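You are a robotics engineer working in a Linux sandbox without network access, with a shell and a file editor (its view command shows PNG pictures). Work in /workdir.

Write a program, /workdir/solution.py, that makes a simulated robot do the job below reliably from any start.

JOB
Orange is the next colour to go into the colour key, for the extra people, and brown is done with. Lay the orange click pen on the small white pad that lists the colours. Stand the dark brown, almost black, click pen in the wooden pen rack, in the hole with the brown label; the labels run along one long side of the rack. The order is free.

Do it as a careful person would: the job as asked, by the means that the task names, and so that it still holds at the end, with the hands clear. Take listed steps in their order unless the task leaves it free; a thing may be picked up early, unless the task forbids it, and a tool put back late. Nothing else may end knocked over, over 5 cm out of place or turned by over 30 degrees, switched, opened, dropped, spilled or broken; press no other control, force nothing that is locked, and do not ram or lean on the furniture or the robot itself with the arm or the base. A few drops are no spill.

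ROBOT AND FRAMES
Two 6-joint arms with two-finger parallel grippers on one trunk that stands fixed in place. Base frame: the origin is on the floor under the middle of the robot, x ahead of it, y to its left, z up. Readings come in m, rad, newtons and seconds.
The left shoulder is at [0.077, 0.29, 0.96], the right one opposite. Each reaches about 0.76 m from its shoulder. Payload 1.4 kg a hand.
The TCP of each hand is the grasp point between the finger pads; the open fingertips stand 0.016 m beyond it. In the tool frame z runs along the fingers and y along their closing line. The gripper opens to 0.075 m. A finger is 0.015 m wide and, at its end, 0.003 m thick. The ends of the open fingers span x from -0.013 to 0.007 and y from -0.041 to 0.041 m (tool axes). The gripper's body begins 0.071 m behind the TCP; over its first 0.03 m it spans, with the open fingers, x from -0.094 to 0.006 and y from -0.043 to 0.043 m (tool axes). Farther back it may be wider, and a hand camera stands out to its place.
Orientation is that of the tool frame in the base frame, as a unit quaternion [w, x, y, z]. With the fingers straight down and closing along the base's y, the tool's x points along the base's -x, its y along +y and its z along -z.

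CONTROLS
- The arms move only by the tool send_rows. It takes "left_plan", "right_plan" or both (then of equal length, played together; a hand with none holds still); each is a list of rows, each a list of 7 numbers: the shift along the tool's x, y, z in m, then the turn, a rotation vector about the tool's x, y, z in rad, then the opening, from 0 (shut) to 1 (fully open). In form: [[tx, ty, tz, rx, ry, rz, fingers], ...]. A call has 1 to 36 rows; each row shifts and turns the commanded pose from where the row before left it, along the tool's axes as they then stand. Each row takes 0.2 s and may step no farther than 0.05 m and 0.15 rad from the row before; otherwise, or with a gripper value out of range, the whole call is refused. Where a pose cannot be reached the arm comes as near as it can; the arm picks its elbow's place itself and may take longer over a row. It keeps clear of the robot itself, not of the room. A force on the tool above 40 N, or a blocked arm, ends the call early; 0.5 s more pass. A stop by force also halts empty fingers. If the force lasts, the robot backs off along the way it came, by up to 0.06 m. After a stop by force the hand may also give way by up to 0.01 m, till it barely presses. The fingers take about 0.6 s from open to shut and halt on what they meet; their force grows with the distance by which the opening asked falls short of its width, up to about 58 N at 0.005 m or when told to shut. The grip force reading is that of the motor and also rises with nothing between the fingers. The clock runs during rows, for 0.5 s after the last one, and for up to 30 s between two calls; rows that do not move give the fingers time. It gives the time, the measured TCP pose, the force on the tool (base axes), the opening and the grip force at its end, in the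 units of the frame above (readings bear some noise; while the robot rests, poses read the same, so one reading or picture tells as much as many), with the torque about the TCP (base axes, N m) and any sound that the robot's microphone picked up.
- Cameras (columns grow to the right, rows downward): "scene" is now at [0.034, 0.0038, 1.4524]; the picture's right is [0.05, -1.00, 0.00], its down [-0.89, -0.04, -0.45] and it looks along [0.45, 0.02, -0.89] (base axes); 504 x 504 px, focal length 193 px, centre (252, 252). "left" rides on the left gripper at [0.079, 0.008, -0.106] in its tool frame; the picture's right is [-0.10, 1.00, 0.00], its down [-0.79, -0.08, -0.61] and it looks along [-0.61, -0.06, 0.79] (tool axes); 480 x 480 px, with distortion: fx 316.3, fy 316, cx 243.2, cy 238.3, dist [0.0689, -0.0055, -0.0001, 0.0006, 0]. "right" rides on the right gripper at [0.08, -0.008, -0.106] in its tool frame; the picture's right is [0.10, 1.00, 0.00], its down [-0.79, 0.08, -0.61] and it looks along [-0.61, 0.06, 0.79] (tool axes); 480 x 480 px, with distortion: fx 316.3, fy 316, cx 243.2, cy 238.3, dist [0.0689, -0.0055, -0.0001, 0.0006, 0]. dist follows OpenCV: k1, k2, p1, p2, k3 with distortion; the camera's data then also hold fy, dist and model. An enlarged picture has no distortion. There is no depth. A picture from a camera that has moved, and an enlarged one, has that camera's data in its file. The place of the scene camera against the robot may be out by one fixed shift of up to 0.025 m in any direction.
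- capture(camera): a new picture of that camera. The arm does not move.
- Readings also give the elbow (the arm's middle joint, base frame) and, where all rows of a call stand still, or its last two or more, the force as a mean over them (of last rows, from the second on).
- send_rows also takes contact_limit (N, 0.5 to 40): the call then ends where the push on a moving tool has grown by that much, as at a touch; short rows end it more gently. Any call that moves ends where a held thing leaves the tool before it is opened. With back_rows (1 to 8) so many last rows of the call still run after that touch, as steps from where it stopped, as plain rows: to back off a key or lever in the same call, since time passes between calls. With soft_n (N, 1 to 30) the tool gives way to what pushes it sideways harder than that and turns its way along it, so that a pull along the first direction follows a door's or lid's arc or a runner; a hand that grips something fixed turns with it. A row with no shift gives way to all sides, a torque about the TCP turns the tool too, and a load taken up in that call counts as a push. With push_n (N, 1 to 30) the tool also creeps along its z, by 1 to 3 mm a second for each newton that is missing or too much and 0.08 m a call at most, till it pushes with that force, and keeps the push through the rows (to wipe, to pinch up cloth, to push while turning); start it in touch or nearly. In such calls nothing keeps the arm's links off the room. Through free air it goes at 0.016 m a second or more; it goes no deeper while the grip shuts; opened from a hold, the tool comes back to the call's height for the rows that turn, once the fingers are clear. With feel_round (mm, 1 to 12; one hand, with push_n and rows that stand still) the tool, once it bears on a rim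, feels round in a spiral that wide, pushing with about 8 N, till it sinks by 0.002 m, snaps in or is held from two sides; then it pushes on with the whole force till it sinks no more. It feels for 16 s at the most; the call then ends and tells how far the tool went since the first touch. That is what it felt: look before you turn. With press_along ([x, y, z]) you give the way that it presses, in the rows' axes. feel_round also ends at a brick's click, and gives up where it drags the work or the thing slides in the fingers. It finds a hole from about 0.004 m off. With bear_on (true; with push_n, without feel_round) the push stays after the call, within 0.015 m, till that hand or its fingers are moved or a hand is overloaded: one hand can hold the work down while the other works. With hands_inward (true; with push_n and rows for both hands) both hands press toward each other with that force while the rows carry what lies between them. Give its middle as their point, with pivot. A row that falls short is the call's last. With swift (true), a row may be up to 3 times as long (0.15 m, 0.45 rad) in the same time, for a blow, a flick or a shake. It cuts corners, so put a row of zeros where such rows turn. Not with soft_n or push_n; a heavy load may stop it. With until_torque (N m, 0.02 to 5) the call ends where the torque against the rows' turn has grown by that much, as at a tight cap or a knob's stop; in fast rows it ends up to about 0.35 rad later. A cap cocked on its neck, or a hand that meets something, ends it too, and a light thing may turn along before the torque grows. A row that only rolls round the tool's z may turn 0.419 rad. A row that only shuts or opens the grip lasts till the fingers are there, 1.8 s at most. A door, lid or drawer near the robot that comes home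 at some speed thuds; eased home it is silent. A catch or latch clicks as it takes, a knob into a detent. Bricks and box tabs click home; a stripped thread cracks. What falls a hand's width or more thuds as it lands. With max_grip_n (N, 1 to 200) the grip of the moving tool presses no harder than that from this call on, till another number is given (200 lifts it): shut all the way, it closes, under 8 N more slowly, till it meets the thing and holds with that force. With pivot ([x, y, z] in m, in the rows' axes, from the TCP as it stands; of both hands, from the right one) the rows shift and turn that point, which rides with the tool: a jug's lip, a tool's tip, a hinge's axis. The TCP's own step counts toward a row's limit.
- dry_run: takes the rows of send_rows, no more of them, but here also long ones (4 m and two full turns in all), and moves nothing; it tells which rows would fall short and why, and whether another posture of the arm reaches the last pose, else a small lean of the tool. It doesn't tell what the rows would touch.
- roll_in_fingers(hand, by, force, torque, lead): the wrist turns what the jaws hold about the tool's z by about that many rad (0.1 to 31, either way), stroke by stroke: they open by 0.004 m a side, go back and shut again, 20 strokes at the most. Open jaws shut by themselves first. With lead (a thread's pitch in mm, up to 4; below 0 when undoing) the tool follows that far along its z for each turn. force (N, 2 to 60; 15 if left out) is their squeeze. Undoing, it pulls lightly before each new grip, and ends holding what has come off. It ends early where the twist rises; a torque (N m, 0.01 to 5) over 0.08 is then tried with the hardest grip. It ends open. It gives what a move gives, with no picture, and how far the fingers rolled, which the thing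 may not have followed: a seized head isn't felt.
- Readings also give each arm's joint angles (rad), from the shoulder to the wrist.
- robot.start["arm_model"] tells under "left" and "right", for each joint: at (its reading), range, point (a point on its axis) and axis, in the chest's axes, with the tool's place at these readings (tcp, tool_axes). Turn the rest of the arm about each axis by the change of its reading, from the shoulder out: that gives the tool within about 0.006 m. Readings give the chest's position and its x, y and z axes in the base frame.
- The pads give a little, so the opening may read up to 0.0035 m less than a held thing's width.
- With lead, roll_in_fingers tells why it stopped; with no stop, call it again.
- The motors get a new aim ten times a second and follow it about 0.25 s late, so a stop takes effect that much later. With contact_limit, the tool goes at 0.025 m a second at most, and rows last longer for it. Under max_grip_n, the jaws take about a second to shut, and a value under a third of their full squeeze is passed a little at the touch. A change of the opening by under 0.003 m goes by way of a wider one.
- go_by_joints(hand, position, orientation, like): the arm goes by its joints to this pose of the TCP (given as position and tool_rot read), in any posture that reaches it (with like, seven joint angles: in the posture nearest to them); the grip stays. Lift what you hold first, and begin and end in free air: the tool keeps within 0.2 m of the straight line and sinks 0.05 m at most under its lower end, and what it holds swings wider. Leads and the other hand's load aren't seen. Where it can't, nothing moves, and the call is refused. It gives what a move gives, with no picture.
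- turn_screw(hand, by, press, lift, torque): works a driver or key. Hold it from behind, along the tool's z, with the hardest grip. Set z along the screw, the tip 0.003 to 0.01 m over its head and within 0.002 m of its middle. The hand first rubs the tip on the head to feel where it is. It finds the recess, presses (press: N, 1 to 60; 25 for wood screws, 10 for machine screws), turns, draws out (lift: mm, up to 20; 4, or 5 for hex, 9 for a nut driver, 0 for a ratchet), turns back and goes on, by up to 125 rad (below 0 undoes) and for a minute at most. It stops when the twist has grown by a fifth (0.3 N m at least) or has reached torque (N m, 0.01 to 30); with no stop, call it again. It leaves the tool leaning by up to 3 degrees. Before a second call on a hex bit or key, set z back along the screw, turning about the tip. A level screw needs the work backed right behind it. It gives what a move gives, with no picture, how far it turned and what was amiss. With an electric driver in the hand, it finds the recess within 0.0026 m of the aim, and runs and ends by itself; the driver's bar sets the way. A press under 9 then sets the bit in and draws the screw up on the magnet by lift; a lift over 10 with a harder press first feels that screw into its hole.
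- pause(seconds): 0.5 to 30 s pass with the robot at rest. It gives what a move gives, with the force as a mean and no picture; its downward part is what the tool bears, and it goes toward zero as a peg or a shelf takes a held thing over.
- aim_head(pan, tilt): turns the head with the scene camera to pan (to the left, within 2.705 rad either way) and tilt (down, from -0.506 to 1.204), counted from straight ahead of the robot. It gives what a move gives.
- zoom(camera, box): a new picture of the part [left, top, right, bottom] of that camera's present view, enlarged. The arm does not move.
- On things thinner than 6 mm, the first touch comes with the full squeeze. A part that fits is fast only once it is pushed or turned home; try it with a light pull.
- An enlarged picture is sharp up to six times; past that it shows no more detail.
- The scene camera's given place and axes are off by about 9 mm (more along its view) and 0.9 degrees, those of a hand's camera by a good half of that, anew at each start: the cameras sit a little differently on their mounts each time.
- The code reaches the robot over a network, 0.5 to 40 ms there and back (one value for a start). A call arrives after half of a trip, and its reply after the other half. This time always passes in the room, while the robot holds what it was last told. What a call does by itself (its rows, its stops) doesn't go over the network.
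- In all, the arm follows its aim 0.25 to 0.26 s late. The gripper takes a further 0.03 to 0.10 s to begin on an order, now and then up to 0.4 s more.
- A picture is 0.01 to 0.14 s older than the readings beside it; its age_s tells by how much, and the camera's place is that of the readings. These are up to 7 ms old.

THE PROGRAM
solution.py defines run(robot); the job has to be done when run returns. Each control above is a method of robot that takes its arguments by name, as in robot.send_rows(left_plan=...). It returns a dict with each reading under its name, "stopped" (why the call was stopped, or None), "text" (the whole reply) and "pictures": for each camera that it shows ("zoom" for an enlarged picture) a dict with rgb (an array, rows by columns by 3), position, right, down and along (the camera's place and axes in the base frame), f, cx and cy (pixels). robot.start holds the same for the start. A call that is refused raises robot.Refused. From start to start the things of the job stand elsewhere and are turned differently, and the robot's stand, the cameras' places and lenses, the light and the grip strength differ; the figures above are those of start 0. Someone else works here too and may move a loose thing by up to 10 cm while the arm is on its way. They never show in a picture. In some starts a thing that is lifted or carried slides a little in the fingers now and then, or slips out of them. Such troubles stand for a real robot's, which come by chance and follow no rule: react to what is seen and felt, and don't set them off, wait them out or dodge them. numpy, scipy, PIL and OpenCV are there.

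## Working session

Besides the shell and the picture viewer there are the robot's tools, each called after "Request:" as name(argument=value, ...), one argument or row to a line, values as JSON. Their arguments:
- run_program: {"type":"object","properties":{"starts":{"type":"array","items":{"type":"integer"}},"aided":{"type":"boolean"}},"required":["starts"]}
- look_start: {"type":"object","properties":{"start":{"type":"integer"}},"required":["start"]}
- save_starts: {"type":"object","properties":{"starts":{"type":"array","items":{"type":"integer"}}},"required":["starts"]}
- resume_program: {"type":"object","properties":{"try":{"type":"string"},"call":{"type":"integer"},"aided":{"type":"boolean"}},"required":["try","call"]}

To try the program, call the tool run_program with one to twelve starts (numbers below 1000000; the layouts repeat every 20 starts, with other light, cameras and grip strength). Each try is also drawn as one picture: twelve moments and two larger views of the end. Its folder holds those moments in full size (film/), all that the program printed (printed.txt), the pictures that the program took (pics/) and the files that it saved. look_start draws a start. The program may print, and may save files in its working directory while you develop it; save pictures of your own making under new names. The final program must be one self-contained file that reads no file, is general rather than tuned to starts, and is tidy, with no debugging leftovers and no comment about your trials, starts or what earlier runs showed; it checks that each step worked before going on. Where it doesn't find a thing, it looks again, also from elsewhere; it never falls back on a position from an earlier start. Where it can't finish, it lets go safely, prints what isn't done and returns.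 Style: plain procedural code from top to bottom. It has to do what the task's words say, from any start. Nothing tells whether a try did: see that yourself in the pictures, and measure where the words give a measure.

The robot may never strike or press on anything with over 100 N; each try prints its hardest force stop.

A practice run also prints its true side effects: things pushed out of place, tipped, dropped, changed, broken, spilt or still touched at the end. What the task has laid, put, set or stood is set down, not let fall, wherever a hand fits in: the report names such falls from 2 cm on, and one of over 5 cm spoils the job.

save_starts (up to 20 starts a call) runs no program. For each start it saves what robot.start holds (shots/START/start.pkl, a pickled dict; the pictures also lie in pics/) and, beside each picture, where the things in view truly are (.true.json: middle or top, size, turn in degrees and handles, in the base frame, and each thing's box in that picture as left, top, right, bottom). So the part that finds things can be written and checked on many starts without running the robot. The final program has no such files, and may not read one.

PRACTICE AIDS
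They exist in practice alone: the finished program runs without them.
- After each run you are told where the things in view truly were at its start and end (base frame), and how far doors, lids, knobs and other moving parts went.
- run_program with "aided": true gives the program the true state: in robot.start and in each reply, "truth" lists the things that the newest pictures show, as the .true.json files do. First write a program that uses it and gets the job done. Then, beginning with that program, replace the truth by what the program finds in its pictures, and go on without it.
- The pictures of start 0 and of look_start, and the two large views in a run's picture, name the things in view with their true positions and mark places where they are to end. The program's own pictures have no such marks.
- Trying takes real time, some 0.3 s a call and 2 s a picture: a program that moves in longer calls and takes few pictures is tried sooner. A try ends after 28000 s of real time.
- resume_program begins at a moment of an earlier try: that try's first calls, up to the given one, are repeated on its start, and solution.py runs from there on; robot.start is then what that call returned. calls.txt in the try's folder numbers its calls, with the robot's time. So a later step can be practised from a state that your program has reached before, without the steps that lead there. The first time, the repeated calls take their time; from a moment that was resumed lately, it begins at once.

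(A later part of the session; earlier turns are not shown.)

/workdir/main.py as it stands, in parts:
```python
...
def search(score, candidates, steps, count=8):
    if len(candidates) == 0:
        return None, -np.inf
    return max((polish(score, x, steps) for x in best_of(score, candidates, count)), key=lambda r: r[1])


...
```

Request:
run_program(
  starts=[16,18,21,22,23,24],
  aided=true,
)

```text
start 16: the program ran to its end; ended at 242 s after 85 calls; force stops 0; side effects: none; picture: runs/018_start16/film.png
truly, at the start (base frame, m): orange click pen middle [0.4, -0.149, 0.765], turned 42.0 degrees; color key pad middle [0.652, -0.257, 0.763], turned -65.0 degrees; brown click pen middle [0.369, -0.004, 0.765], turned -34.0 degrees; brown rack hole top [0.342, 0.139, 0.77], turned -45.0 degrees; orange pen clip middle [0.367, -0.179, 0.772], turned to -0.0 degrees (shut 0.0, open 9.0); orange pen button middle [0.352, -0.192, 0.765], slid to -0.0 (shut 0.0, open 0.008); brown pen clip middle [0.331, 0.021, 0.772], turned to -0.0 degrees (shut 0.0, open 9.0); brown pen button middle [0.316, 0.032, 0.765], slid to -0.0 (shut 0.0, open 0.008); pen rack middle [0.332, 0.148, 0.789], turned -45.0 degrees; lime green pen button middle [0.503, 0.05, 0.765], slid to -0.0 (shut 0.0, open 0.008); blue pen button middle [0.516, 0.063, 0.765], slid to 0.0035 (shut 0.0, open 0.008); blue pen clip middle [0.525, 0.049, 0.769], turned to -0.0 degrees (shut 0.0, open 9.0); lime green pen clip middle [0.524, 0.045, 0.765], turned to -0.0 degrees (shut 0.0, open 9.0); coaster middle [0.368, 0.311, 0.763], turned -45.0 degrees; red click pen middle [0.507, 0.219, 0.765], turned 52.0 degrees; lime green click pen middle [0.557, 0.014, 0.765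], turned -34.0 degrees
truly, at the end (base frame, m): orange click pen middle [0.654, -0.257, 0.772], turned 11.0 degrees; color key pad middle [0.651, -0.257, 0.763], turned -65.0 degrees; brown click pen middle [0.347, 0.139, 0.837], turned 169.0 degrees; brown rack hole top [0.342, 0.139, 0.77], turned -45.0 degrees; notepad middle [0.276, 0.424, 0.763], turned -48.0 degrees; yellow pencil middle [0.194, 0.498, 0.763], turned 48.0 degrees; coaster middle [0.368, 0.311, 0.763], turned -45.0 degrees; brown pen button middle [0.356, 0.137, 0.9], slid to -0.0 (shut 0.0, open 0.008); brown pen clip middle [0.355, 0.131, 0.88], turned to -0.0 degrees (shut 0.0, open 9.0); pen rack middle [0.332, 0.148, 0.789], turned -45.0 degrees; teal pen clip middle [0.459, 0.214, 0.769], turned to -0.0 degrees (shut 0.0, open 9.0); teal click pen middle [0.494, 0.243, 0.765], turned 49.0 degrees; teal pen button middle [0.451, 0.195, 0.765], slid to -0.0 (shut 0.0, open 0.008); purple click pen middle [0.508, 0.241, 0.765], turned 48.0 degrees; purple pen button middle [0.465, 0.193, 0.765], slid to -0.0 (shut 0.0, open 0.008); purple pen clip middle [0.482, 0.203, 0.769], turned to -0.0 degrees (shut 0.0, open 9.0)
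truly, parts that move: orange pen clip turns from 0 (shut) to 9 (open) degrees: -0 at the start, -0 to -0 on the way, -0 at the end; orange pen button slides from 0 (shut) to 8 (open) mm: -0 at the start, -0 to -0 on the way, -0 at the end; brown pen clip turns from 0 (shut) to 9 (open) degrees: -0 at the start, -0 to -0 on the way, -0 at the end; brown pen button slides from 0 (shut) to 8 (open) mm: -0 at the start, -0 to -0 on the way, -0 at the end; lime green pen button slides from 0 (shut) to 8 (open) mm: -0 at the start, -0 to -0 on the way, -0 at the end; blue pen button slides from 0 (shut) to 8 (open) mm: 3.5 at the start, 3.5 to 3.5 on the way, 3.5 at the end; blue pen clip turns from 0 (shut) to 9 (open) degrees: -0 at the start, -0 to -0 on the way, -0 at the end; lime green pen clip turns from 0 (shut) to 9 (open) degrees: -0 at the start, -0 to -0 on the way, -0 at the end

start 18: the program ran to its end; ended at 356 s after 118 calls; force stops 0; side effects: none; picture: runs/018_start18/film.png
truly, at the start (base frame, m): orange click pen middle [0.413, -0.078, 0.765], turned 0.0 degrees; color key pad middle [0.612, -0.164, 0.763], turned -80.0 degrees; brown click pen middle [0.497, 0.04, 0.765], turned -9.0 degrees; brown rack hole top [0.377, 0.175, 0.77], turned -45.0 degrees; pen rack middle [0.368, 0.184, 0.789], turned -45.0 degrees; orange pen clip middle [0.369, -0.077, 0.772], turned to -0.0 degrees (shut 0.0, open 9.0); orange pen button middle [0.349, -0.077, 0.765], slid to -0.0 (shut 0.0, open 0.008); brown pen button middle [0.434, 0.05, 0.765], slid to -0.0 (shut 0.0, open 0.008); brown pen clip middle [0.453, 0.047, 0.772], turned to -0.0 degrees (shut 0.0, open 9.0); teal pen button middle [0.487, 0.231, 0.765],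 slid to -0.0 (shut 0.0, open 0.008); red pen button middle [0.503, 0.205, 0.765], slid to -0.0 (shut 0.0, open 0.008); purple pen button middle [0.5, 0.229, 0.765], slid to -0.0 (shut 0.0, open 0.008); red pen clip middle [0.512, 0.222, 0.771], turned to -0.0 degrees (shut 0.0, open 9.0); lime green pen button middle [0.539, 0.085, 0.765], slid to -0.0 (shut 0.0, open 0.008); green pen button middle [0.532, 0.199, 0.765], slid to 0.0035 (shut 0.0, open 0.008); coaster middle [0.403, 0.347, 0.763], turned -45.0 degrees
truly, at the end (base frame, m): orange click pen middle [0.616, -0.169, 0.772], turned 11.0 degrees; color key pad middle [0.613, -0.167, 0.763], turned -80.0 degrees; brown click pen middle [0.382, 0.175, 0.836], turned 180.0 degrees; brown rack hole top [0.377, 0.175, 0.77], turned -45.0 degrees; notepad middle [0.311, 0.46, 0.763], turned -48.0 degrees; yellow pencil middle [0.229, 0.533, 0.763], turned 48.0 degrees; eraser middle [0.155, 0.552, 0.766], turned 35.0 degrees; coaster middle [0.403, 0.347, 0.763], turned -45.0 degrees; brown pen button middle [0.392, 0.175, 0.9], slid to -0.0 (shut 0.0, open 0.008); brown pen clip middle [0.388, 0.167, 0.881], turned to -0.0 degrees (shut 0.0, open 9.0); pen rack middle [0.368, 0.184, 0.789], turned -45.0 degrees; teal pen clip middle [0.495, 0.25, 0.769], turned to -0.0 degrees (shut 0.0, open 9.0); teal pen button middle [0.487, 0.231, 0.765], slid to -0.0 (shut 0.0, open 0.008); teal click pen middle [0.529, 0.279, 0.765], turned 49.0 degrees; purple pen button middle [0.5, 0.229, 0.765], slid to -0.0 (shut 0.0, open 0.008); purple click pen middle [0.543, 0.276, 0.765], turned 48.0 degrees
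truly, parts that move: orange pen clip turns from 0 (shut) to 9 (open) degrees: -0 at the start, -0 to -0 on the way, -0 at the end; orange pen button slides from 0 (shut) to 8 (open) mm: -0 at the start, -0 to -0 on the way, -0 at the end; brown pen button slides from 0 (shut) to 8 (open) mm: -0 at the start, -0 to -0 on the way, -0 at the end; brown pen clip turns from 0 (shut) to 9 (open) degrees: -0 at the start, -0 to -0 on the way, -0 at the end; teal pen button slides from 0 (shut) to 8 (open) mm: -0 at the start, -0 to -0 on the way, -0 at the end; red pen button slides from 0 (shut) to 8 (open) mm: -0 at the start, -0 to -0 on the way, -0 at the end; purple pen button slides from 0 (shut) to 8 (open) mm: -0 at the start, -0 to -0 on the way, -0 at the end; red pen clip turns from 0 (shut) to 9 (open) degrees: -0 at the start, -0 to -0 on the way, -0 at the end

start 21: the program ran to its end; ended at 347 s after 112 calls; force stops 0; side effects: none; picture: runs/018_start21/film.png
truly, at the start (base frame, m): orange click pen middle [0.49, -0.087, 0.765], turned -58.0 degrees; color key pad middle [0.64, -0.278, 0.763], turned 42.0 degrees; brown click pen middle [0.443, 0.029, 0.765], turned -151.0 degrees; brown rack hole top [0.377, 0.175, 0.77], turned -45.0 degrees; pen rack middle [0.368, 0.184, 0.789], turned -45.0 degrees; orange pen clip middle [0.467, -0.049, 0.772], turned to -0.0 degrees (shut 0.0, open 9.0); orange pen button middle [0.457, -0.033, 0.765], slid to -0.0 (shut 0.0, open 0.008); brown pen clip middle [0.482, 0.051, 0.772], turned to -0.0 degrees (shut 0.0, open 9.0); lime green pen button middle [0.539, 0.085, 0.765], slid to -0.0 (shut 0.0, open 0.008); teal pen button middle [0.487, 0.231, 0.765], slid to -0.0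 (shut 0.0, open 0.008); blue pen button middle [0.551, 0.099, 0.765], slid to 0.0035 (shut 0.0, open 0.008); purple pen button middle [0.5, 0.229, 0.765], slid to -0.0 (shut 0.0, open 0.008); blue pen clip middle [0.56, 0.084, 0.769], turned to -0.0 degrees (shut 0.0, open 9.0); lime green pen clip middle [0.559, 0.081, 0.765], turned to -0.0 degrees (shut 0.0, open 9.0); teal pen clip middle [0.495, 0.249, 0.769], turned to -0.0 degrees (shut 0.0, open 9.0); coaster middle [0.403, 0.346, 0.763], turned -45.0 degrees
truly, at the end (base frame, m): orange click pen middle [0.639, -0.279, 0.772], turned -48.0 degrees; color key pad middle [0.64, -0.278, 0.763], turned 42.0 degrees; brown click pen middle [0.377, 0.173, 0.837], turned -150.0 degrees; brown rack hole top [0.377, 0.175, 0.77], turned -45.0 degrees; yellow pencil middle [0.229, 0.533, 0.763], turned 48.0 degrees; notepad middle [0.311, 0.46, 0.763], turned -48.0 degrees; eraser middle [0.156, 0.552, 0.766], turned 35.0 degrees; coaster middle [0.403, 0.346, 0.763], turned -45.0 degrees; brown pen clip middle [0.376, 0.166, 0.882], turned to -0.0 degrees (shut 0.0, open 9.0); pen rack middle [0.368, 0.184, 0.789], turned -45.0 degrees; teal pen clip middle [0.495, 0.249, 0.769], turned to -0.0 degrees (shut 0.0, open 9.0); teal pen button middle [0.487, 0.231, 0.765], slid to -0.0 (shut 0.0, open 0.008); teal click pen middle [0.529, 0.279, 0.765], turned 49.0 degrees; purple pen button middle [0.5, 0.229, 0.765], slid to -0.0 (shut 0.0, open 0.008); purple click pen middle [0.543, 0.276, 0.765], turned 48.0 degrees; purple pen clip middle [0.518, 0.239, 0.769], turned to -0.0 degrees (shut 0.0, open 9.0)
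truly, parts that move: orange pen clip turns from 0 (shut) to 9 (open) degrees: -0 at the start, -0 to -0 on the way, -0 at the end; orange pen button slides from 0 (shut) to 8 (open) mm: -0 at the start, -0 to -0 on the way, -0 at the end; brown pen clip turns from 0 (shut) to 9 (open) degrees: -0 at the start, -0 to -0 on the way, -0 at the end; lime green pen button slides from 0 (shut) to 8 (open) mm: -0 at the start, -0 to -0 on the way, -0 at the end; teal pen button slides from 0 (shut) to 8 (open) mm: -0 at the start, -0 to -0 on the way, -0 at the end; blue pen button slides from 0 (shut) to 8 (open) mm: 3.5 at the start, 3.5 to 3.5 on the way, 3.5 at the end; purple pen button slides from 0 (shut) to 8 (open) mm: -0 at the start, -0 to -0 on the way, -0 at the end; blue pen clip turns from 0 (shut) to 9 (open) degrees: -0 at the start, -0 to -0 on the way, -0 at the end

start 22: the program ran to its end; ended at 329 s after 109 calls; force stops 0; side effects: none; picture: runs/018_start22/film.png
truly, at the start (base frame, m): orange click pen middle [0.413, -0.107, 0.765], turned -155.0 degrees; color key pad middle [0.605, -0.232, 0.763], turned -6.0 degrees; brown click pen middle [0.332, -0.028, 0.765], turned -81.0 degrees; brown rack hole top [0.342, 0.139, 0.77], turned -45.0 degrees; orange pen clip middle [0.454, -0.088, 0.772], turned to -0.0 degrees (shut 0.0, open 9.0); pen rack middle [0.332, 0.148, 0.789], turned -45.0 degrees; brown pen clip middle [0.326, 0.016, 0.772], turned to -0.0 degrees (shut 0.0, open 9.0); brown pen button middle [0.323, 0.035, 0.765], slid to -0.0 (shut 0.0, open 0.008); red pen button middle [0.468, 0.169, 0.765], slid to -0.0 (shut 0.0, open 0.008); teal pen clip middle [0.459, 0.214, 0.769], turned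 to -0.0 degrees (shut 0.0, open 9.0); lime green pen button middle [0.503, 0.05, 0.765], slid to -0.0 (shut 0.0, open 0.008); blue pen button middle [0.516, 0.063, 0.765], slid to 0.0035 (shut 0.0, open 0.008); lime green click pen middle [0.557, 0.014, 0.765], turned -34.0 degrees; lime green pen clip middle [0.524, 0.045, 0.765], turned to -0.0 degrees (shut 0.0, open 9.0); blue pen clip middle [0.525, 0.049, 0.769], turned to -0.0 degrees (shut 0.0, open 9.0); coaster middle [0.368, 0.311, 0.763], turned -45.0 degrees
truly, at the end (base frame, m): orange click pen middle [0.607, -0.234, 0.772], turned -128.0 degrees; color key pad middle [0.604, -0.231, 0.763], turned -6.0 degrees; brown click pen middle [0.346, 0.14, 0.837], turned -147.0 degrees; brown rack hole top [0.342, 0.139, 0.77], turned -45.0 degrees; notepad middle [0.276, 0.424, 0.763], turned -48.0 degrees; yellow pencil middle [0.194, 0.498, 0.763], turned 48.0 degrees; coaster middle [0.368, 0.311, 0.763], turned -45.0 degrees; pen rack middle [0.332, 0.148, 0.789], turned -45.0 degrees; teal pen clip middle [0.459, 0.214, 0.769], turned to -0.0 degrees (shut 0.0, open 9.0); teal click pen middle [0.494, 0.243, 0.765], turned 49.0 degrees; teal pen button middle [0.451, 0.195, 0.765], slid to -0.0 (shut 0.0, open 0.008); purple click pen middle [0.508, 0.241, 0.765], turned 48.0 degrees; purple pen button middle [0.465, 0.193, 0.765], slid to -0.0 (shut 0.0, open 0.008); purple pen clip middle [0.482, 0.203, 0.769], turned to -0.0 degrees (shut 0.0, open 9.0); red pen clip middle [0.477, 0.186, 0.771], turned to -0.0 degrees (shut 0.0, open 9.0); red click pen middle [0.507, 0.219, 0.765], turned 52.0 degrees
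truly, parts that move: orange pen clip turns from 0 (shut) to 9 (open) degrees: -0 at the start, -0 to -0 on the way, -0 at the end; brown pen clip turns from 0 (shut) to 9 (open) degrees: -0 at the start, -0 to -0 on the way, -0 at the end; brown pen button slides from 0 (shut) to 8 (open) mm: -0 at the start, -0 to -0 on the way, -0 at the end; red pen button slides from 0 (shut) to 8 (open) mm: -0 at the start, -0 to -0 on the way, -0 at the end; teal pen clip turns from 0 (shut) to 9 (open) degrees: -0 at the start, -0 to -0 on the way, -0 at the end; lime green pen button slides from 0 (shut) to 8 (open) mm: -0 at the start, -0 to -0 on the way, -0 at the end; blue pen button slides from 0 (shut) to 8 (open) mm: 3.5 at the start, 3.5 to 3.5 on the way, 3.5 at the end; lime green pen clip turns from 0 (shut) to 9 (open) degrees: -0 at the start, -0 to -0 on the way, -0 at the end

start 23: the program ran to its end; ended at 264 s after 93 calls; force stops 0; side effects: none; picture: runs/018_start23/film.png
truly, at the start (base frame, m): orange click pen middle [0.441, -0.024, 0.765], turned 87.0 degrees; color key pad middle [0.593, -0.262, 0.763], turned 95.0 degrees; brown click pen middle [0.316, 0.056, 0.765], turned 124.0 degrees; brown rack hole top [0.377, 0.175, 0.77], turned -45.0 degrees; pen rack middle [0.368, 0.184, 0.789], turned -45.0 degrees; brown pen clip middle [0.341, 0.019, 0.772], turned to -0.0 degrees (shut 0.0, open 9.0); orange pen button middle [0.437, -0.088, 0.765], slid to -0.0 (shut 0.0, open 0.008); brown pen button middle [0.352, 0.003, 0.765], slid to -0.0 (shut 0.0, open 0.008); orange pen clip middle [0.438, -0.069, 0.772], turned to -0.0 degrees (shut 0.0, open 9.0); teal pen button middle [0.487, 0.231, 0.765],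 slid to -0.0 (shut 0.0, open 0.008); red pen button middle [0.503, 0.204, 0.765], slid to -0.0 (shut 0.0, open 0.008); purple pen button middle [0.5, 0.229, 0.765], slid to -0.0 (shut 0.0, open 0.008); red pen clip middle [0.512, 0.222, 0.771], turned to -0.0 degrees (shut 0.0, open 9.0); coaster middle [0.403, 0.346, 0.763], turned -45.0 degrees; purple pen clip middle [0.518, 0.239, 0.769], turned to -0.0 degrees (shut 0.0, open 9.0); green pen button middle [0.532, 0.199, 0.765], slid to 0.0035 (shut 0.0, open 0.008)
truly, at the end (base frame, m): orange click pen middle [0.593, -0.264, 0.772], turned 5.0 degrees; color key pad middle [0.593, -0.262, 0.763], turned 95.0 degrees; brown click pen middle [0.376, 0.174, 0.837], turned 35.0 degrees; brown rack hole top [0.377, 0.175, 0.77], turned -45.0 degrees; notepad middle [0.311, 0.46, 0.763], turned -48.0 degrees; yellow pencil middle [0.229, 0.533, 0.763], turned 48.0 degrees; eraser middle [0.156, 0.552, 0.766], turned 35.0 degrees; coaster middle [0.403, 0.346, 0.763], turned -45.0 degrees; brown pen clip middle [0.371, 0.168, 0.882], turned to -0.0 degrees (shut 0.0, open 9.0); pen rack middle [0.368, 0.184, 0.789], turned -45.0 degrees; teal pen clip middle [0.495, 0.249, 0.769], turned to -0.0 degrees (shut 0.0, open 9.0); teal pen button middle [0.487, 0.231, 0.765], slid to -0.0 (shut 0.0, open 0.008); teal click pen middle [0.529, 0.279, 0.765], turned 49.0 degrees; purple pen button middle [0.5, 0.229, 0.765], slid to -0.0 (shut 0.0, open 0.008); purple click pen middle [0.543, 0.276, 0.765], turned 48.0 degrees; purple pen clip middle [0.518, 0.239, 0.769], turned to -0.0 degrees (shut 0.0, open 9.0)
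truly, parts that move: brown pen clip turns from 0 (shut) to 9 (open) degrees: -0 at the start, -0 to -0 on the way, -0 at the end; orange pen button slides from 0 (shut) to 8 (open) mm: -0 at the start, -0 to -0 on the way, -0 at the end; brown pen button slides from 0 (shut) to 8 (open) mm: -0 at the start, -0 to -0 on the way, -0 at the end; orange pen clip turns from 0 (shut) to 9 (open) degrees: -0 at the start, -0 to -0 on the way, -0 at the end; teal pen button slides from 0 (shut) to 8 (open) mm: -0 at the start, -0 to -0 on the way, -0 at the end; red pen button slides from 0 (shut) to 8 (open) mm: -0 at the start, -0 to -0 on the way, -0 at the end; purple pen button slides from 0 (shut) to 8 (open) mm: -0 at the start, -0 to -0 on the way, -0 at the end; red pen clip turns from 0 (shut) to 9 (open) degrees: -0 at the start, -0 to -0 on the way, -0 at the end

start 24: the program ran to its end; ended at 330 s after 109 calls; force stops 0; side effects: none; picture: runs/018_start24/film.png
truly, at the start (base frame, m): orange click pen middle [0.413, -0.086, 0.765], turned -77.0 degrees; color key pad middle [0.576, -0.203, 0.763], turned -167.0 degrees; brown click pen middle [0.296, -0.037, 0.765], turned 60.0 degrees; brown rack hole top [0.342, 0.139, 0.77], turned -45.0 degrees; pen rack middle [0.332, 0.148, 0.789], turned -45.0 degrees; brown pen clip middle [0.274, -0.076, 0.772], turned to -0.0 degrees (shut 0.0, open 9.0); brown pen button middle [0.264, -0.092, 0.765], slid to -0.0 (shut 0.0, open 0.008); orange pen button middle [0.398, -0.024, 0.765], slid to -0.0 (shut 0.0, open 0.008); orange pen clip middle [0.402, -0.043, 0.772], turned to -0.0 degrees (shut 0.0, open 9.0); red pen button middle [0.468, 0.169, 0.765], slid to -0.0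 (shut 0.0, open 0.008); lime green pen button middle [0.503, 0.05, 0.765], slid to -0.0 (shut 0.0, open 0.008); blue pen button middle [0.516, 0.063, 0.765], slid to 0.0035 (shut 0.0, open 0.008); green pen button middle [0.497, 0.164, 0.765], slid to 0.0035 (shut 0.0, open 0.008); blue pen clip middle [0.525, 0.049, 0.769], turned to -0.0 degrees (shut 0.0, open 9.0); lime green pen clip middle [0.524, 0.045, 0.765], turned to -0.0 degrees (shut 0.0, open 9.0); green pen clip middle [0.512, 0.172, 0.769], turned to -0.0 degrees (shut 0.0, open 9.0)
truly, at the end (base frame, m): orange click pen middle [0.582, -0.204, 0.772], turned -80.0 degrees; color key pad middle [0.576, -0.203, 0.763], turned -168.0 degrees; brown click pen middle [0.346, 0.14, 0.837], turned -160.0 degrees; brown rack hole top [0.341, 0.139, 0.77], turned -45.0 degrees; notepad middle [0.276, 0.424, 0.763], turned -48.0 degrees; yellow pencil middle [0.194, 0.498, 0.763], turned 48.0 degrees; coaster middle [0.368, 0.311, 0.763], turned -45.0 degrees; pen rack middle [0.332, 0.148, 0.789], turned -45.0 degrees; teal pen clip middle [0.459, 0.214, 0.769], turned to -0.0 degrees (shut 0.0, open 9.0); teal click pen middle [0.494, 0.243, 0.765], turned 49.0 degrees; teal pen button middle [0.451, 0.195, 0.765], slid to -0.0 (shut 0.0, open 0.008); purple click pen middle [0.508, 0.241, 0.765], turned 48.0 degrees; purple pen button middle [0.465, 0.193, 0.765], slid to -0.0 (shut 0.0, open 0.008); purple pen clip middle [0.482, 0.203, 0.769], turned to -0.0 degrees (shut 0.0, open 9.0); red pen clip middle [0.477, 0.186, 0.771], turned to -0.0 degrees (shut 0.0, open 9.0); red click pen middle [0.507, 0.219, 0.765], turned 52.0 degrees
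truly, parts that move: brown pen clip turns from 0 (shut) to 9 (open) degrees: -0 at the start, -0 to -0 on the way, -0 at the end; brown pen button slides from 0 (shut) to 8 (open) mm: -0 at the start, -0 to -0 on the way, -0 at the end; orange pen button slides from 0 (shut) to 8 (open) mm: -0 at the start, -0 to -0 on the way, -0 at the end; orange pen clip turns from 0 (shut) to 9 (open) degrees: -0 at the start, -0 to -0 on the way, -0 at the end; red pen button slides from 0 (shut) to 8 (open) mm: -0 at the start, -0 to -0 on the way, -0 at the end; lime green pen button slides from 0 (shut) to 8 (open) mm: -0 at the start, -0 to -0 on the way, -0 at the end; blue pen button slides from 0 (shut) to 8 (open) mm: 3.5 at the start, 3.5 to 3.5 on the way, 3.5 at the end; green pen button slides from 0 (shut) to 8 (open) mm: 3.5 at the start, 3.5 to 3.5 on the way, 3.5 at the end
```

```bash
cd /workdir; cat > dev/sum.py <<'E'
import sys,glob,re
for pat in sys.argv[1:]:
  for d in sorted(glob.glob(f'runs/{pat}')):
    try: L=open(d+'/trace.txt').read().split('\n')
    except: continue
    o=[]
    for l in L:
        w=l.split()
        if len(w)<2: continue
        if w[1]=='plan_move': o.append(f"[{w[2][0]}{w[3][0]}{'>' if 'via' in l else ''}")
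        if w[1]=='take_pen': o.append(' '.join(w[3:])+']')
        if w[1]=='measure_held_pen':
            m=re.search(r'g\[(.*?)\] f\S+ (lean\S+ s\S+)',l);o.append('{'+m.group(2)+'}' if m and (not o[-1].startswith(('{','.'))) else '.')
        if w[1]=='TROUBLE': o.append('!!'+' '.join(w[2:]))
        if w[1]=='look' and 'sure=False' in l: o.append('?')
        if w[1]=='standing_score': o.append('S'+w[2])
    print(d[5:],*o)
E
python3 dev/sum.py '01[4-8]*' | cut -c1-220
```

```text
014_start0 [or lean-30 s40 deep-0.1] [bl> lean-5 s67 deep-1.0] [br lean20 s80 deep-0.2] {lean21 s92} . . S0.45
014_start1 [or lean-25 s81 deep1.2] [bl> lean-5 s69 deep-1.3] [br lean20 s80 deep0.6] {lean17 s84} . . . S0.47
014_start6 [or lean-30 s80 deep1.4] [br> lean-15 s81 deep0.2] [br lean20 s78 deep1.6] {lean23 s81} . . . S0.44
014_start7 [or lean-20 s71 deep0.1] [bl> lean-0 s70 deep-1.5] [br lean20 s79 deep0.8] {lean22 s82} . . . . . . !!the brown label is not where it was [br lean20 s80 deep1.2] {lean22 s84} . . !!the brown pen does not show 
014_start8 [or lean20 s106 deep-0.5] [br lean20 s79 deep-0.4] {lean23 s81} . . . S0.40
014_start9 [or lean-30 s78 deep1.8] [br> lean-10 s81 deep-0.2] [br lean20 s79 deep0.1] {lean19 s92} . . S0.52
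015_start10 [or lean-5 s68 deep-1.0] [br> lean-5 s70 deep-0.9] [br lean20 s79 deep0.3] {lean21 s86} . . . S1.42
015_start11 [or lean-30 s81 deep1.2] [br> lean-5 s70 deep-0.7] [br lean20 s78 deep0.9] {lean20 s86} . . S1.33
015_start12 [or lean-25 s81 deep1.0] [br lean21 s79 deep1.3] {lean19 s84} . !!the brown label is not where it was [br lean20 s81 deep1.2] {lean18 s89} . . . S1.34
015_start13 [or lean-25 s55 deep0.2] [br !!the brown pen is not where it was [br !!the brown pen is not where it was [br !!the brown pen is not where it was [br !!the brown pen is not where it was [br !!the brown pen is 
015_start14 [or lean-20 s70 deep1.3] [br> lean0 s71 deep-0.9] [br lean20 s80 deep1.2] {lean20 s95} . . S1.31
015_start7 [or lean-20 s71 deep0.5] [bl> lean0 s70 deep-1.5] [br lean21 s80 deep1.4] {lean21 s84} . . . S1.40
016_start12 [or lean-25 s79 deep0.9] [br lean20 s79 deep0.9] {lean18 s86} . . S1.41
016_start13 [or lean-25 s55 deep0.4] [br lean20 s79 deep-1.7] {lean19 s82} . . . S1.24
016_start15 [or lean-20 s39 deep2.2] [br> lean0 s72 deep-1.8] [br lean20 s80 deep0.9] {lean21 s68} . . . S1.45
016_start3 [or lean-20 s69 deep0.6] [br lean20 s80 deep1.3] {lean22 s83} . . . S1.31
017_start16 [or lean-30 s81 deep1.9] [br !!the brown pen is not where it was [br !!the brown pen is not where it was [br !!the brown pen is not where it was [br !!the brown pen is not where it was [br !!the brown pen is 
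017_start17 [or lean-20 s80 deep0.8] [br> lean-0 s70 deep-1.1] [br lean20 s80 deep0.8] {lean19 s88} . . S1.33
017_start18 !!the orange pen or its place is not to be seen !!the orange pen or its place is not to be seen !!the orange pen or its place is not to be seen [bl> lean-15 s81 deep-0.2] [br lean20 s78 deep0.3] {lean20 s72} 
017_start19 [or lean-10 s70 deep-1.2] [br> lean0 s71 deep-1.4] [br lean20 s78 deep0.1] {lean21 s90} . . S1.27
018_start16 [or lean-30 s80 deep1.8] [br lean20 s80 deep1.0] {lean22 s76} . . . S1.29
018_start18 [or lean-25 s80 deep0.9] [bl> lean-15 s71 deep-0.1] [br lean20 s79 deep1.2] {lean20 s77} . . . S1.40
018_start21 [or lean-30 s70 deep1.2] [bl> lean-5 s70 deep-1.1] [br lean20 s80 deep0.5] {lean18 s78} . . S1.36
018_start22 [or lean-20 s70 deep0.7] [br> lean-5 s70 deep-0.3] [br lean20 s80 deep1.3] {lean20 s94} . . . S1.39
018_start23 [or lean-20 s71 deep0.4] [br lean20 s81 deep1.4] {lean21 s83} . . . S1.33
018_start24 [or lean0 s71 deep-1.4] [br> lean0 s71 deep-1.7] [br lean20 s79 deep1.1] {lean22 s86} . . . S1.39
```

Request:
run_program(
  starts=[125,226,327,428,529,630],
  aided=false,
)

```text
start 125: the program ran to its end; ended at 310 s after 104 calls; force stops 0; side effects: none; picture: runs/019_start125/film.png
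truly, at the start (base frame, m): orange click pen middle [0.447, 0.04, 0.765], turned 85.0 degrees; color key pad middle [0.541, -0.118, 0.763], turned -133.0 degrees; brown click pen middle [0.285, 0.085, 0.765], turned 174.0 degrees; brown rack hole top [0.341, 0.21, 0.77], turned -45.0 degrees; pen rack middle [0.332, 0.219, 0.789], turned -45.0 degrees; brown pen clip middle [0.33, 0.081, 0.772], turned to -0.0 degrees (shut 0.0, open 9.0); brown pen button middle [0.349, 0.078, 0.765], slid to -0.0 (shut 0.0, open 0.008); orange pen clip middle [0.444, -0.005, 0.772], turned to -0.0 degrees (shut 0.0, open 9.0); orange pen button middle [0.442, -0.024, 0.765], slid to -0.0 (shut 0.0, open 0.008); red pen button middle [0.468, 0.24, 0.765], slid to -0.0 (shut 0.0, open 0.008); teal pen button middle [0.451, 0.266, 0.765], slid to -0.0 (shut 0.0, open 0.008); red pen clip middle [0.477, 0.257, 0.771], turned to -0.0 degrees (shut 0.0, open 9.0); purple pen button middle [0.464, 0.264, 0.765], slid to -0.0 (shut 0.0, open 0.008); lime green pen button middle [0.503, 0.121, 0.765], slid to -0.0 (shut 0.0, open 0.008); teal pen clip middle [0.459, 0.285, 0.769], turned to -0.0 degrees (shut 0.0, open 9.0); green pen button middle [0.497, 0.235, 0.765], slid to 0.0035 (shut 0.0, open 0.008)
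truly, at the end (base frame, m): orange click pen middle [0.546, -0.114, 0.772], turned -29.0 degrees; color key pad middle [0.542, -0.117, 0.763], turned -133.0 degrees; brown click pen middle [0.336, 0.21, 0.836], turned 0.0 degrees; brown rack hole top [0.341, 0.21, 0.77], turned -45.0 degrees; notepad middle [0.276, 0.495, 0.763], turned -48.0 degrees; yellow pencil middle [0.194, 0.569, 0.763], turned 48.0 degrees; coaster middle [0.368, 0.382, 0.763], turned -45.0 degrees; pen rack middle [0.332, 0.219, 0.789], turned -45.0 degrees; teal pen clip middle [0.459, 0.285, 0.769], turned to -0.0 degrees (shut 0.0, open 9.0); teal pen button middle [0.451, 0.266, 0.765], slid to -0.0 (shut 0.0, open 0.008); teal click pen middle [0.494, 0.314, 0.765], turned 49.0 degrees; purple pen button middle [0.464, 0.264, 0.765], slid to -0.0 (shut 0.0, open 0.008); purple pen clip middle [0.482, 0.274, 0.769], turned to -0.0 degrees (shut 0.0, open 9.0); purple click pen middle [0.507, 0.311, 0.765], turned 48.0 degrees; red pen clip middle [0.477, 0.257, 0.771], turned to -0.0 degrees (shut 0.0, open 9.0); red click pen middle [0.507, 0.29, 0.765], turned 52.0 degrees
truly, parts that move: brown pen clip turns from 0 (shut) to 9 (open) degrees: -0 at the start, -0 to -0 on the way, -0 at the end; brown pen button slides from 0 (shut) to 8 (open) mm: -0 at the start, -0 to -0 on the way, -0 at the end; orange pen clip turns from 0 (shut) to 9 (open) degrees: -0 at the start, -0 to -0 on the way, -0 at the end; orange pen button slides from 0 (shut) to 8 (open) mm: -0 at the start, -0 to -0 on the way, -0 at the end; red pen button slides from 0 (shut) to 8 (open) mm: -0 at the start, -0 to -0 on the way, -0 at the end; teal pen button slides from 0 (shut) to 8 (open) mm: -0 at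 the start, -0 to -0 on the way, -0 at the end; red pen clip turns from 0 (shut) to 9 (open) degrees: -0 at the start, -0 to -0 on the way, -0 at the end; purple pen button slides from 0 (shut) to 8 (open) mm: -0 at the start, -0 to -0 on the way, -0 at the end

start 226: the program ran to its end; ended at 306 s after 108 calls; force stops 0; side effects: none; picture: runs/019_start226/film.png
truly, at the start (base frame, m): orange click pen middle [0.396, -0.115, 0.765], turned 104.0 degrees; color key pad middle [0.65, -0.22, 0.763], turned 50.0 degrees; brown click pen middle [0.476, -0.007, 0.765], turned 37.0 degrees; brown rack hole top [0.377, 0.175, 0.77], turned -45.0 degrees; orange pen clip middle [0.406, -0.159, 0.772], turned to -0.0 degrees (shut 0.0, open 9.0); pen rack middle [0.368, 0.184, 0.789], turned -45.0 degrees; orange pen button middle [0.411, -0.177, 0.765], slid to -0.0 (shut 0.0, open 0.008); brown pen button middle [0.425, -0.046, 0.765], slid to -0.0 (shut 0.0, open 0.008); brown pen clip middle [0.44, -0.034, 0.772], turned to -0.0 degrees (shut 0.0, open 9.0); teal pen button middle [0.487, 0.231, 0.765], slid to -0.0 (shut 0.0, open 0.008); red pen button middle [0.503, 0.204, 0.765], slid to -0.0 (shut 0.0, open 0.008); lime green pen button middle [0.539, 0.085, 0.765], slid to -0.0 (shut 0.0, open 0.008); purple pen button middle [0.5, 0.229, 0.765], slid to -0.0 (shut 0.0, open 0.008); red pen clip middle [0.512, 0.222, 0.771], turned to -0.0 degrees (shut 0.0, open 9.0); teal pen clip middle [0.495, 0.249, 0.769], turned to -0.0 degrees (shut 0.0, open 9.0); blue pen clip middle [0.56, 0.084, 0.769], turned to -0.0 degrees (shut 0.0, open 9.0)
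truly, at the end (base frame, m): orange click pen middle [0.653, -0.221, 0.772], turned -26.0 degrees; color key pad middle [0.649, -0.22, 0.763], turned 50.0 degrees; brown click pen middle [0.381, 0.174, 0.837], turned 163.0 degrees; brown rack hole top [0.377, 0.175, 0.77], turned -45.0 degrees; notepad middle [0.311, 0.46, 0.763], turned -48.0 degrees; yellow pencil middle [0.229, 0.533, 0.763], turned 48.0 degrees; coaster middle [0.403, 0.346, 0.763], turned -45.0 degrees; brown pen button middle [0.385, 0.173, 0.901], slid to -0.0 (shut 0.0, open 0.008); pen rack middle [0.368, 0.184, 0.789], turned -45.0 degrees; teal pen clip middle [0.495, 0.249, 0.769], turned to -0.0 degrees (shut 0.0, open 9.0); teal pen button middle [0.487, 0.231, 0.765], slid to -0.0 (shut 0.0, open 0.008); teal click pen middle [0.529, 0.279, 0.765], turned 49.0 degrees; purple pen button middle [0.5, 0.229, 0.765], slid to -0.0 (shut 0.0, open 0.008); purple click pen middle [0.543, 0.276, 0.765], turned 48.0 degrees; purple pen clip middle [0.518, 0.239, 0.769], turned to -0.0 degrees (shut 0.0, open 9.0); red pen clip middle [0.512, 0.222, 0.771], turned to -0.0 degrees (shut 0.0, open 9.0)
truly, parts that move: orange pen clip turns from 0 (shut) to 9 (open) degrees: -0 at the start, -0 to -0 on the way, -0 at the end; orange pen button slides from 0 (shut) to 8 (open) mm: -0 at the start, -0 to -0 on the way, -0 at the end; brown pen button slides from 0 (shut) to 8 (open) mm: -0 at the start, -0 to -0 on the way, -0 at the end; brown pen clip turns from 0 (shut) to 9 (open) degrees: -0 at the start, -0 to -0 on the way, -0 at the end; teal pen button slides from 0 (shut) to 8 (open) mm: -0 at the start, -0 to -0 on the way, -0 at the end; red pen button slides from 0 (shut) to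 8 (open) mm: -0 at the start, -0 to -0 on the way, -0 at the end; lime green pen button slides from 0 (shut) to 8 (open) mm: -0 at the start, -0 to -0 on the way, -0 at the end; purple pen button slides from 0 (shut) to 8 (open) mm: -0 at the start, -0 to -0 on the way, -0 at the end

start 327: the program ran to its end; ended at 330 s after 114 calls; force stops 0; side effects: none; picture: runs/019_start327/film.png
truly, at the start (base frame, m): orange click pen middle [0.417, 0.031, 0.765], turned 70.0 degrees; color key pad middle [0.563, -0.081, 0.763], turned 157.0 degrees; brown click pen middle [0.34, 0.054, 0.765], turned -131.0 degrees; brown rack hole top [0.377, 0.245, 0.77], turned -45.0 degrees; pen rack middle [0.368, 0.255, 0.789], turned -45.0 degrees; brown pen clip middle [0.369, 0.087, 0.772], turned to -0.0 degrees (shut 0.0, open 9.0); brown pen button middle [0.382, 0.102, 0.765], slid to -0.0 (shut 0.0, open 0.008); orange pen button middle [0.395, -0.029, 0.765], slid to -0.0 (shut 0.0, open 0.008); orange pen clip middle [0.402, -0.011, 0.772], turned to -0.0 degrees (shut 0.0, open 9.0); teal pen button middle [0.487, 0.301, 0.765], slid to -0.0 (shut 0.0, open 0.008); red pen button middle [0.503, 0.275, 0.765], slid to -0.0 (shut 0.0, open 0.008); purple pen button middle [0.5, 0.299, 0.765], slid to -0.0 (shut 0.0, open 0.008); red pen clip middle [0.512, 0.292, 0.771], turned to -0.0 degrees (shut 0.0, open 9.0); teal pen clip middle [0.495, 0.32, 0.769], turned to -0.0 degrees (shut 0.0, open 9.0); lime green pen button middle [0.539, 0.156, 0.765], slid to -0.0 (shut 0.0, open 0.008); purple pen clip middle [0.518, 0.309, 0.769], turned to -0.0 degrees (shut 0.0, open 9.0)
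truly, at the end (base frame, m): orange click pen middle [0.563, -0.08, 0.772], turned 67.0 degrees; color key pad middle [0.559, -0.078, 0.763], turned 157.0 degrees; brown click pen middle [0.38, 0.245, 0.837], turned 163.0 degrees; brown rack hole top [0.377, 0.245, 0.77], turned -45.0 degrees; notepad middle [0.311, 0.531, 0.763], turned -48.0 degrees; yellow pencil middle [0.229, 0.604, 0.763], turned 48.0 degrees; brown pen button middle [0.384, 0.244, 0.901], slid to -0.0 (shut 0.0, open 0.008); coaster middle [0.403, 0.417, 0.763], turned -45.0 degrees; brown pen clip middle [0.382, 0.237, 0.882], turned to -0.0 degrees (shut 0.0, open 9.0); pen rack middle [0.368, 0.255, 0.789], turned -45.0 degrees; teal pen clip middle [0.495, 0.32, 0.769], turned to -0.0 degrees (shut 0.0, open 9.0); teal pen button middle [0.487, 0.301, 0.765], slid to -0.0 (shut 0.0, open 0.008); purple pen button middle [0.5, 0.299, 0.765], slid to -0.0 (shut 0.0, open 0.008); teal click pen middle [0.529, 0.349, 0.765], turned 49.0 degrees; purple pen clip middle [0.518, 0.309, 0.769], turned to -0.0 degrees (shut 0.0, open 9.0); red pen clip middle [0.512, 0.292, 0.771], turned to -0.0 degrees (shut 0.0, open 9.0)
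truly, parts that move: brown pen clip turns from 0 (shut) to 9 (open) degrees: -0 at the start, -0 to -0 on the way, -0 at the end; brown pen button slides from 0 (shut) to 8 (open) mm: -0 at the start, -0 to -0 on the way, -0 at the end; orange pen button slides from 0 (shut) to 8 (open) mm: -0 at the start, -0 to -0 on the way, -0 at the end; orange pen clip turns from 0 (shut) to 9 (open) degrees: -0 at the start, -0 to -0 on the way, -0 at the end; teal pen button slides from 0 (shut) to 8 (open) mm: -0 at the start, -0 to -0 on the way, -0 at the end; red pen button slides from 0 (shut) to 8 (open) mm: -0 at the start, -0 to -0 on the way, -0 at the end; purple pen button slides from 0 (shut) to 8 (open) mm: -0 at the start, -0 to -0 on the way, -0 at the end; red pen clip turns from 0 (shut) to 9 (open) degrees: -0 at the start, -0 to -0 on the way, -0 at the end

start 428: the program ran to its end; ended at 265 s after 129 calls; force stops 0; side effects: none; picture: runs/019_start428/film.png
truly, at the start (base frame, m): orange click pen middle [0.586, -0.053, 0.765], turned -37.0 degrees; color key pad middle [0.579, -0.182, 0.763], turned -143.0 degrees; brown click pen middle [0.339, 0.07, 0.765], turned -36.0 degrees; brown rack hole top [0.377, 0.175, 0.77], turned -45.0 degrees; pen rack middle [0.368, 0.184, 0.789], turned -45.0 degrees; brown pen clip middle [0.303, 0.096, 0.772], turned to -0.0 degrees (shut 0.0, open 9.0); brown pen button middle [0.288, 0.108, 0.765], slid to -0.0 (shut 0.0, open 0.008); teal pen button middle [0.487, 0.231, 0.765], slid to -0.0 (shut 0.0, open 0.008); red pen button middle [0.503, 0.205, 0.765], slid to -0.0 (shut 0.0, open 0.008); teal pen clip middle [0.495, 0.25, 0.769], turned to -0.0 degrees (shut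 0.0, open 9.0); purple pen button middle [0.5, 0.229, 0.765], slid to -0.0 (shut 0.0, open 0.008); red pen clip middle [0.512, 0.222, 0.771], turned to -0.0 degrees (shut 0.0, open 9.0); purple pen clip middle [0.518, 0.239, 0.769], turned to -0.0 degrees (shut 0.0, open 9.0); coaster middle [0.403, 0.347, 0.763], turned -45.0 degrees; green pen button middle [0.532, 0.199, 0.765], slid to 0.0035 (shut 0.0, open 0.008); green pen clip middle [0.547, 0.207, 0.769], turned to -0.0 degrees (shut 0.0, open 9.0)
truly, at the end (base frame, m): orange click pen middle [0.585, -0.181, 0.772], turned -55.0 degrees; color key pad middle [0.579, -0.183, 0.763], turned -143.0 degrees; brown click pen middle [0.328, 0.056, 0.765], turned -51.0 degrees; brown rack hole top [0.377, 0.175, 0.77], turned -45.0 degrees; notepad middle [0.311, 0.46, 0.763], turned -48.0 degrees; yellow pencil middle [0.229, 0.533, 0.763], turned 48.0 degrees; eraser middle [0.155, 0.552, 0.766], turned 35.0 degrees; coaster middle [0.403, 0.347, 0.763], turned -45.0 degrees; pen rack middle [0.368, 0.184, 0.789], turned -45.0 degrees; teal pen clip middle [0.495, 0.25, 0.769], turned to -0.0 degrees (shut 0.0, open 9.0); teal pen button middle [0.487, 0.231, 0.765], slid to -0.0 (shut 0.0, open 0.008); teal click pen middle [0.529, 0.279, 0.765], turned 49.0 degrees; purple pen button middle [0.5, 0.229, 0.765], slid to -0.0 (shut 0.0, open 0.008); purple click pen middle [0.543, 0.276, 0.765], turned 48.0 degrees; purple pen clip middle [0.518, 0.239, 0.769], turned to -0.0 degrees (shut 0.0, open 9.0); red pen clip middle [0.512, 0.222, 0.771], turned to -0.0 degrees (shut 0.0, open 9.0)
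truly, parts that move: brown pen clip turns from 0 (shut) to 9 (open) degrees: -0 at the start, -0 to -0 on the way, -0 at the end; brown pen button slides from 0 (shut) to 8 (open) mm: -0 at the start, -0 to -0 on the way, -0 at the end; teal pen button slides from 0 (shut) to 8 (open) mm: -0 at the start, -0 to -0 on the way, -0 at the end; red pen button slides from 0 (shut) to 8 (open) mm: -0 at the start, -0 to -0 on the way, -0 at the end; teal pen clip turns from 0 (shut) to 9 (open) degrees: -0 at the start, -0 to -0 on the way, -0 at the end; purple pen button slides from 0 (shut) to 8 (open) mm: -0 at the start, -0 to -0 on the way, -0 at the end; red pen clip turns from 0 (shut) to 9 (open) degrees: -0 at the start, -0 to -0 on the way, -0 at the end; purple pen clip turns from 0 (shut) to 9 (open) degrees: -0 at the start, -0 to -0 on the way, -0 at the end
Looking again, as the right arm stopped: out of reach.
Looking again, as the right arm stopped: out of reach.
Looking again, as the right arm stopped: out of reach.
Looking again, as the right arm stopped: out of reach.
Looking again, as the right arm stopped: out of reach.
Looking again, as the right arm stopped: out of reach.
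Looking again, as the right arm stopped: out of reach.
Looking again, as the right arm stopped: out of reach.
Looking again, as the right arm stopped: out of reach.
Looking again, as the right arm stopped: out of reach.
Looking again, as the right arm stopped: out of reach.
Looking again, as the right arm stopped: out of reach.
Looking again, as the right arm stopped: out of reach.
Looking again, as the right arm stopped: out of reach.
Looking again, as the right arm stopped: out of reach.
Looking again, as the right arm stopped: out of reach.
Looking again, as the right arm stopped: out of reach.
Looking again, as the right arm stopped: out of reach.
Looking again, as the right arm stopped: out of reach.
Looking again, as the right arm stopped: out of reach.
Looking again, as the right arm stopped: out of reach.
Looking again, as the right arm stopped: out of reach.
Looking again, as the right arm stopped: out of reach.
Not done: the brown pen is not in its place.

start 529: the program ran to its end; ended at 328 s after 112 calls; force stops 0; side effects: none; picture: runs/019_start529/film.png
truly, at the start (base frame, m): orange click pen middle [0.493, -0.019, 0.765], turned 75.0 degrees; color key pad middle [0.647, -0.243, 0.763], turned -127.0 degrees; brown click pen middle [0.377, 0.036, 0.765], turned -2.0 degrees; brown rack hole top [0.377, 0.175, 0.77], turned -45.0 degrees; pen rack middle [0.368, 0.184, 0.789], turned -45.0 degrees; brown pen clip middle [0.333, 0.038, 0.772], turned to -0.0 degrees (shut 0.0, open 9.0); brown pen button middle [0.313, 0.038, 0.765], slid to -0.0 (shut 0.0, open 0.008); orange pen button middle [0.476, -0.081, 0.765], slid to -0.0 (shut 0.0, open 0.008); orange pen clip middle [0.481, -0.062, 0.772], turned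 to -0.0 degrees (shut 0.0, open 9.0); teal pen button middle [0.487, 0.231, 0.765], slid to -0.0 (shut 0.0, open 0.008); red pen button middle [0.503, 0.204, 0.765], slid to -0.0 (shut 0.0, open 0.008); purple pen button middle [0.5, 0.229, 0.765], slid to -0.0 (shut 0.0, open 0.008); teal pen clip middle [0.495, 0.249, 0.769], turned to -0.0 degrees (shut 0.0, open 9.0); red pen clip middle [0.512, 0.222, 0.771], turned to -0.0 degrees (shut 0.0, open 9.0); coaster middle [0.403, 0.346, 0.763], turned -45.0 degrees; purple pen clip middle [0.518, 0.239, 0.769], turned to -0.0 degrees (shut 0.0, open 9.0)
truly, at the end (base frame, m): orange click pen middle [0.65, -0.243, 0.772], turned -38.0 degrees; color key pad middle [0.647, -0.243, 0.763], turned -127.0 degrees; brown click pen middle [0.378, 0.179, 0.837], turned -110.0 degrees; brown rack hole top [0.377, 0.175, 0.77], turned -45.0 degrees; notepad middle [0.311, 0.46, 0.763], turned -48.0 degrees; yellow pencil middle [0.229, 0.533, 0.763], turned 48.0 degrees; eraser middle [0.156, 0.552, 0.766], turned 35.0 degrees; coaster middle [0.403, 0.346, 0.763], turned -45.0 degrees; brown pen button middle [0.38, 0.186, 0.9], slid to -0.0 (shut 0.0, open 0.008); pen rack middle [0.368, 0.184, 0.789], turned -45.0 degrees; teal pen button middle [0.487, 0.231, 0.765], slid to -0.0 (shut 0.0, open 0.008); teal click pen middle [0.529, 0.279, 0.765], turned 49.0 degrees; purple pen button middle [0.5, 0.229, 0.765], slid to -0.0 (shut 0.0, open 0.008); purple click pen middle [0.543, 0.276, 0.765], turned 48.0 degrees; red pen clip middle [0.512, 0.222, 0.771], turned to -0.0 degrees (shut 0.0, open 9.0); red click pen middle [0.543, 0.255, 0.765], turned 52.0 degrees
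truly, parts that move: brown pen clip turns from 0 (shut) to 9 (open) degrees: -0 at the start, -0 to -0 on the way, -0 at the end; brown pen button slides from 0 (shut) to 8 (open) mm: -0 at the start, -0 to -0 on the way, -0 at the end; orange pen button slides from 0 (shut) to 8 (open) mm: -0 at the start, -0 to -0 on the way, -0 at the end; orange pen clip turns from 0 (shut) to 9 (open) degrees: -0 at the start, -0 to -0 on the way, -0 at the end; teal pen button slides from 0 (shut) to 8 (open) mm: -0 at the start, -0 to -0 on the way, -0 at the end; red pen button slides from 0 (shut) to 8 (open) mm: -0 at the start, -0 to -0 on the way, -0 at the end; purple pen button slides from 0 (shut) to 8 (open) mm: -0 at the start, -0 to -0 on the way, -0 at the end; teal pen clip turns from 0 (shut) to 9 (open) degrees: -0 at the start, -0 to -0 on the way, -0 at the end

start 630: the program ran to its end; ended at 348 s after 113 calls; force stops 0; side effects: none; picture: runs/019_start630/film.png
truly, at the start (base frame, m): orange click pen middle [0.356, -0.014, 0.765], turned -101.0 degrees; color key pad middle [0.482, -0.103, 0.763], turned 120.0 degrees; brown click pen middle [0.308, 0.067, 0.765], turned -107.0 degrees; brown rack hole top [0.342, 0.21, 0.77], turned -45.0 degrees; pen rack middle [0.332, 0.219, 0.789], turned -45.0 degrees; brown pen clip middle [0.321, 0.11, 0.772], turned to -0.0 degrees (shut 0.0, open 9.0); brown pen button middle [0.327, 0.128, 0.765], slid to -0.0 (shut 0.0, open 0.008); orange pen button middle [0.367, 0.049, 0.765], slid to -0.0 (shut 0.0, open 0.008); orange pen clip middle [0.364, 0.03, 0.772], turned to -0.0 degrees (shut 0.0, open 9.0); teal pen button middle [0.451, 0.266, 0.765], slid to -0.0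 (shut 0.0, open 0.008); red pen button middle [0.468, 0.24, 0.765], slid to -0.0 (shut 0.0, open 0.008); purple pen button middle [0.465, 0.264, 0.765], slid to -0.0 (shut 0.0, open 0.008); red pen clip middle [0.477, 0.257, 0.771], turned to -0.0 degrees (shut 0.0, open 9.0); purple pen clip middle [0.482, 0.274, 0.769], turned to -0.0 degrees (shut 0.0, open 9.0); green pen button middle [0.497, 0.235, 0.765], slid to 0.0035 (shut 0.0, open 0.008); lime green pen button middle [0.503, 0.121, 0.765], slid to -0.0 (shut 0.0, open 0.008)
truly, at the end (base frame, m): orange click pen middle [0.485, -0.107, 0.772], turned -150.0 degrees; color key pad middle [0.483, -0.106, 0.763], turned 120.0 degrees; brown click pen middle [0.345, 0.21, 0.837], turned 172.0 degrees; brown rack hole top [0.342, 0.21, 0.77], turned -45.0 degrees; notepad middle [0.276, 0.495, 0.763], turned -48.0 degrees; yellow pencil middle [0.194, 0.568, 0.763], turned 48.0 degrees; coaster middle [0.368, 0.382, 0.763], turned -45.0 degrees; pen rack middle [0.332, 0.219, 0.789], turned -45.0 degrees; teal pen button middle [0.451, 0.266, 0.765], slid to -0.0 (shut 0.0, open 0.008); teal click pen middle [0.494, 0.314, 0.765], turned 49.0 degrees; purple pen button middle [0.465, 0.264, 0.765], slid to -0.0 (shut 0.0, open 0.008); purple pen clip middle [0.482, 0.274, 0.769], turned to -0.0 degrees (shut 0.0, open 9.0); purple click pen middle [0.508, 0.311, 0.765], turned 48.0 degrees; red pen clip middle [0.477, 0.257, 0.771], turned to -0.0 degrees (shut 0.0, open 9.0); red click pen middle [0.507, 0.29, 0.765], turned 52.0 degrees; red pen button middle [0.468, 0.24, 0.765], slid to -0.0 (shut 0.0, open 0.008)
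truly, parts that move: brown pen clip turns from 0 (shut) to 9 (open) degrees: -0 at the start, -0 to -0 on the way, -0 at the end; brown pen button slides from 0 (shut) to 8 (open) mm: -0 at the start, -0 to -0 on the way, -0 at the end; orange pen button slides from 0 (shut) to 8 (open) mm: -0 at the start, -0 to -0 on the way, -0 at the end; orange pen clip turns from 0 (shut) to 9 (open) degrees: -0 at the start, -0 to -0 on the way, -0 at the end; teal pen button slides from 0 (shut) to 8 (open) mm: -0 at the start, -0 to -0 on the way, -0 at the end; red pen button slides from 0 (shut) to 8 (open) mm: -0 at the start, -0 to -0 on the way, -0 at the end; purple pen button slides from 0 (shut) to 8 (open) mm: -0 at the start, -0 to -0 on the way, -0 at the end; red pen clip turns from 0 (shut) to 9 (open) degrees: -0 at the start, -0 to -0 on the way, -0 at the end
```

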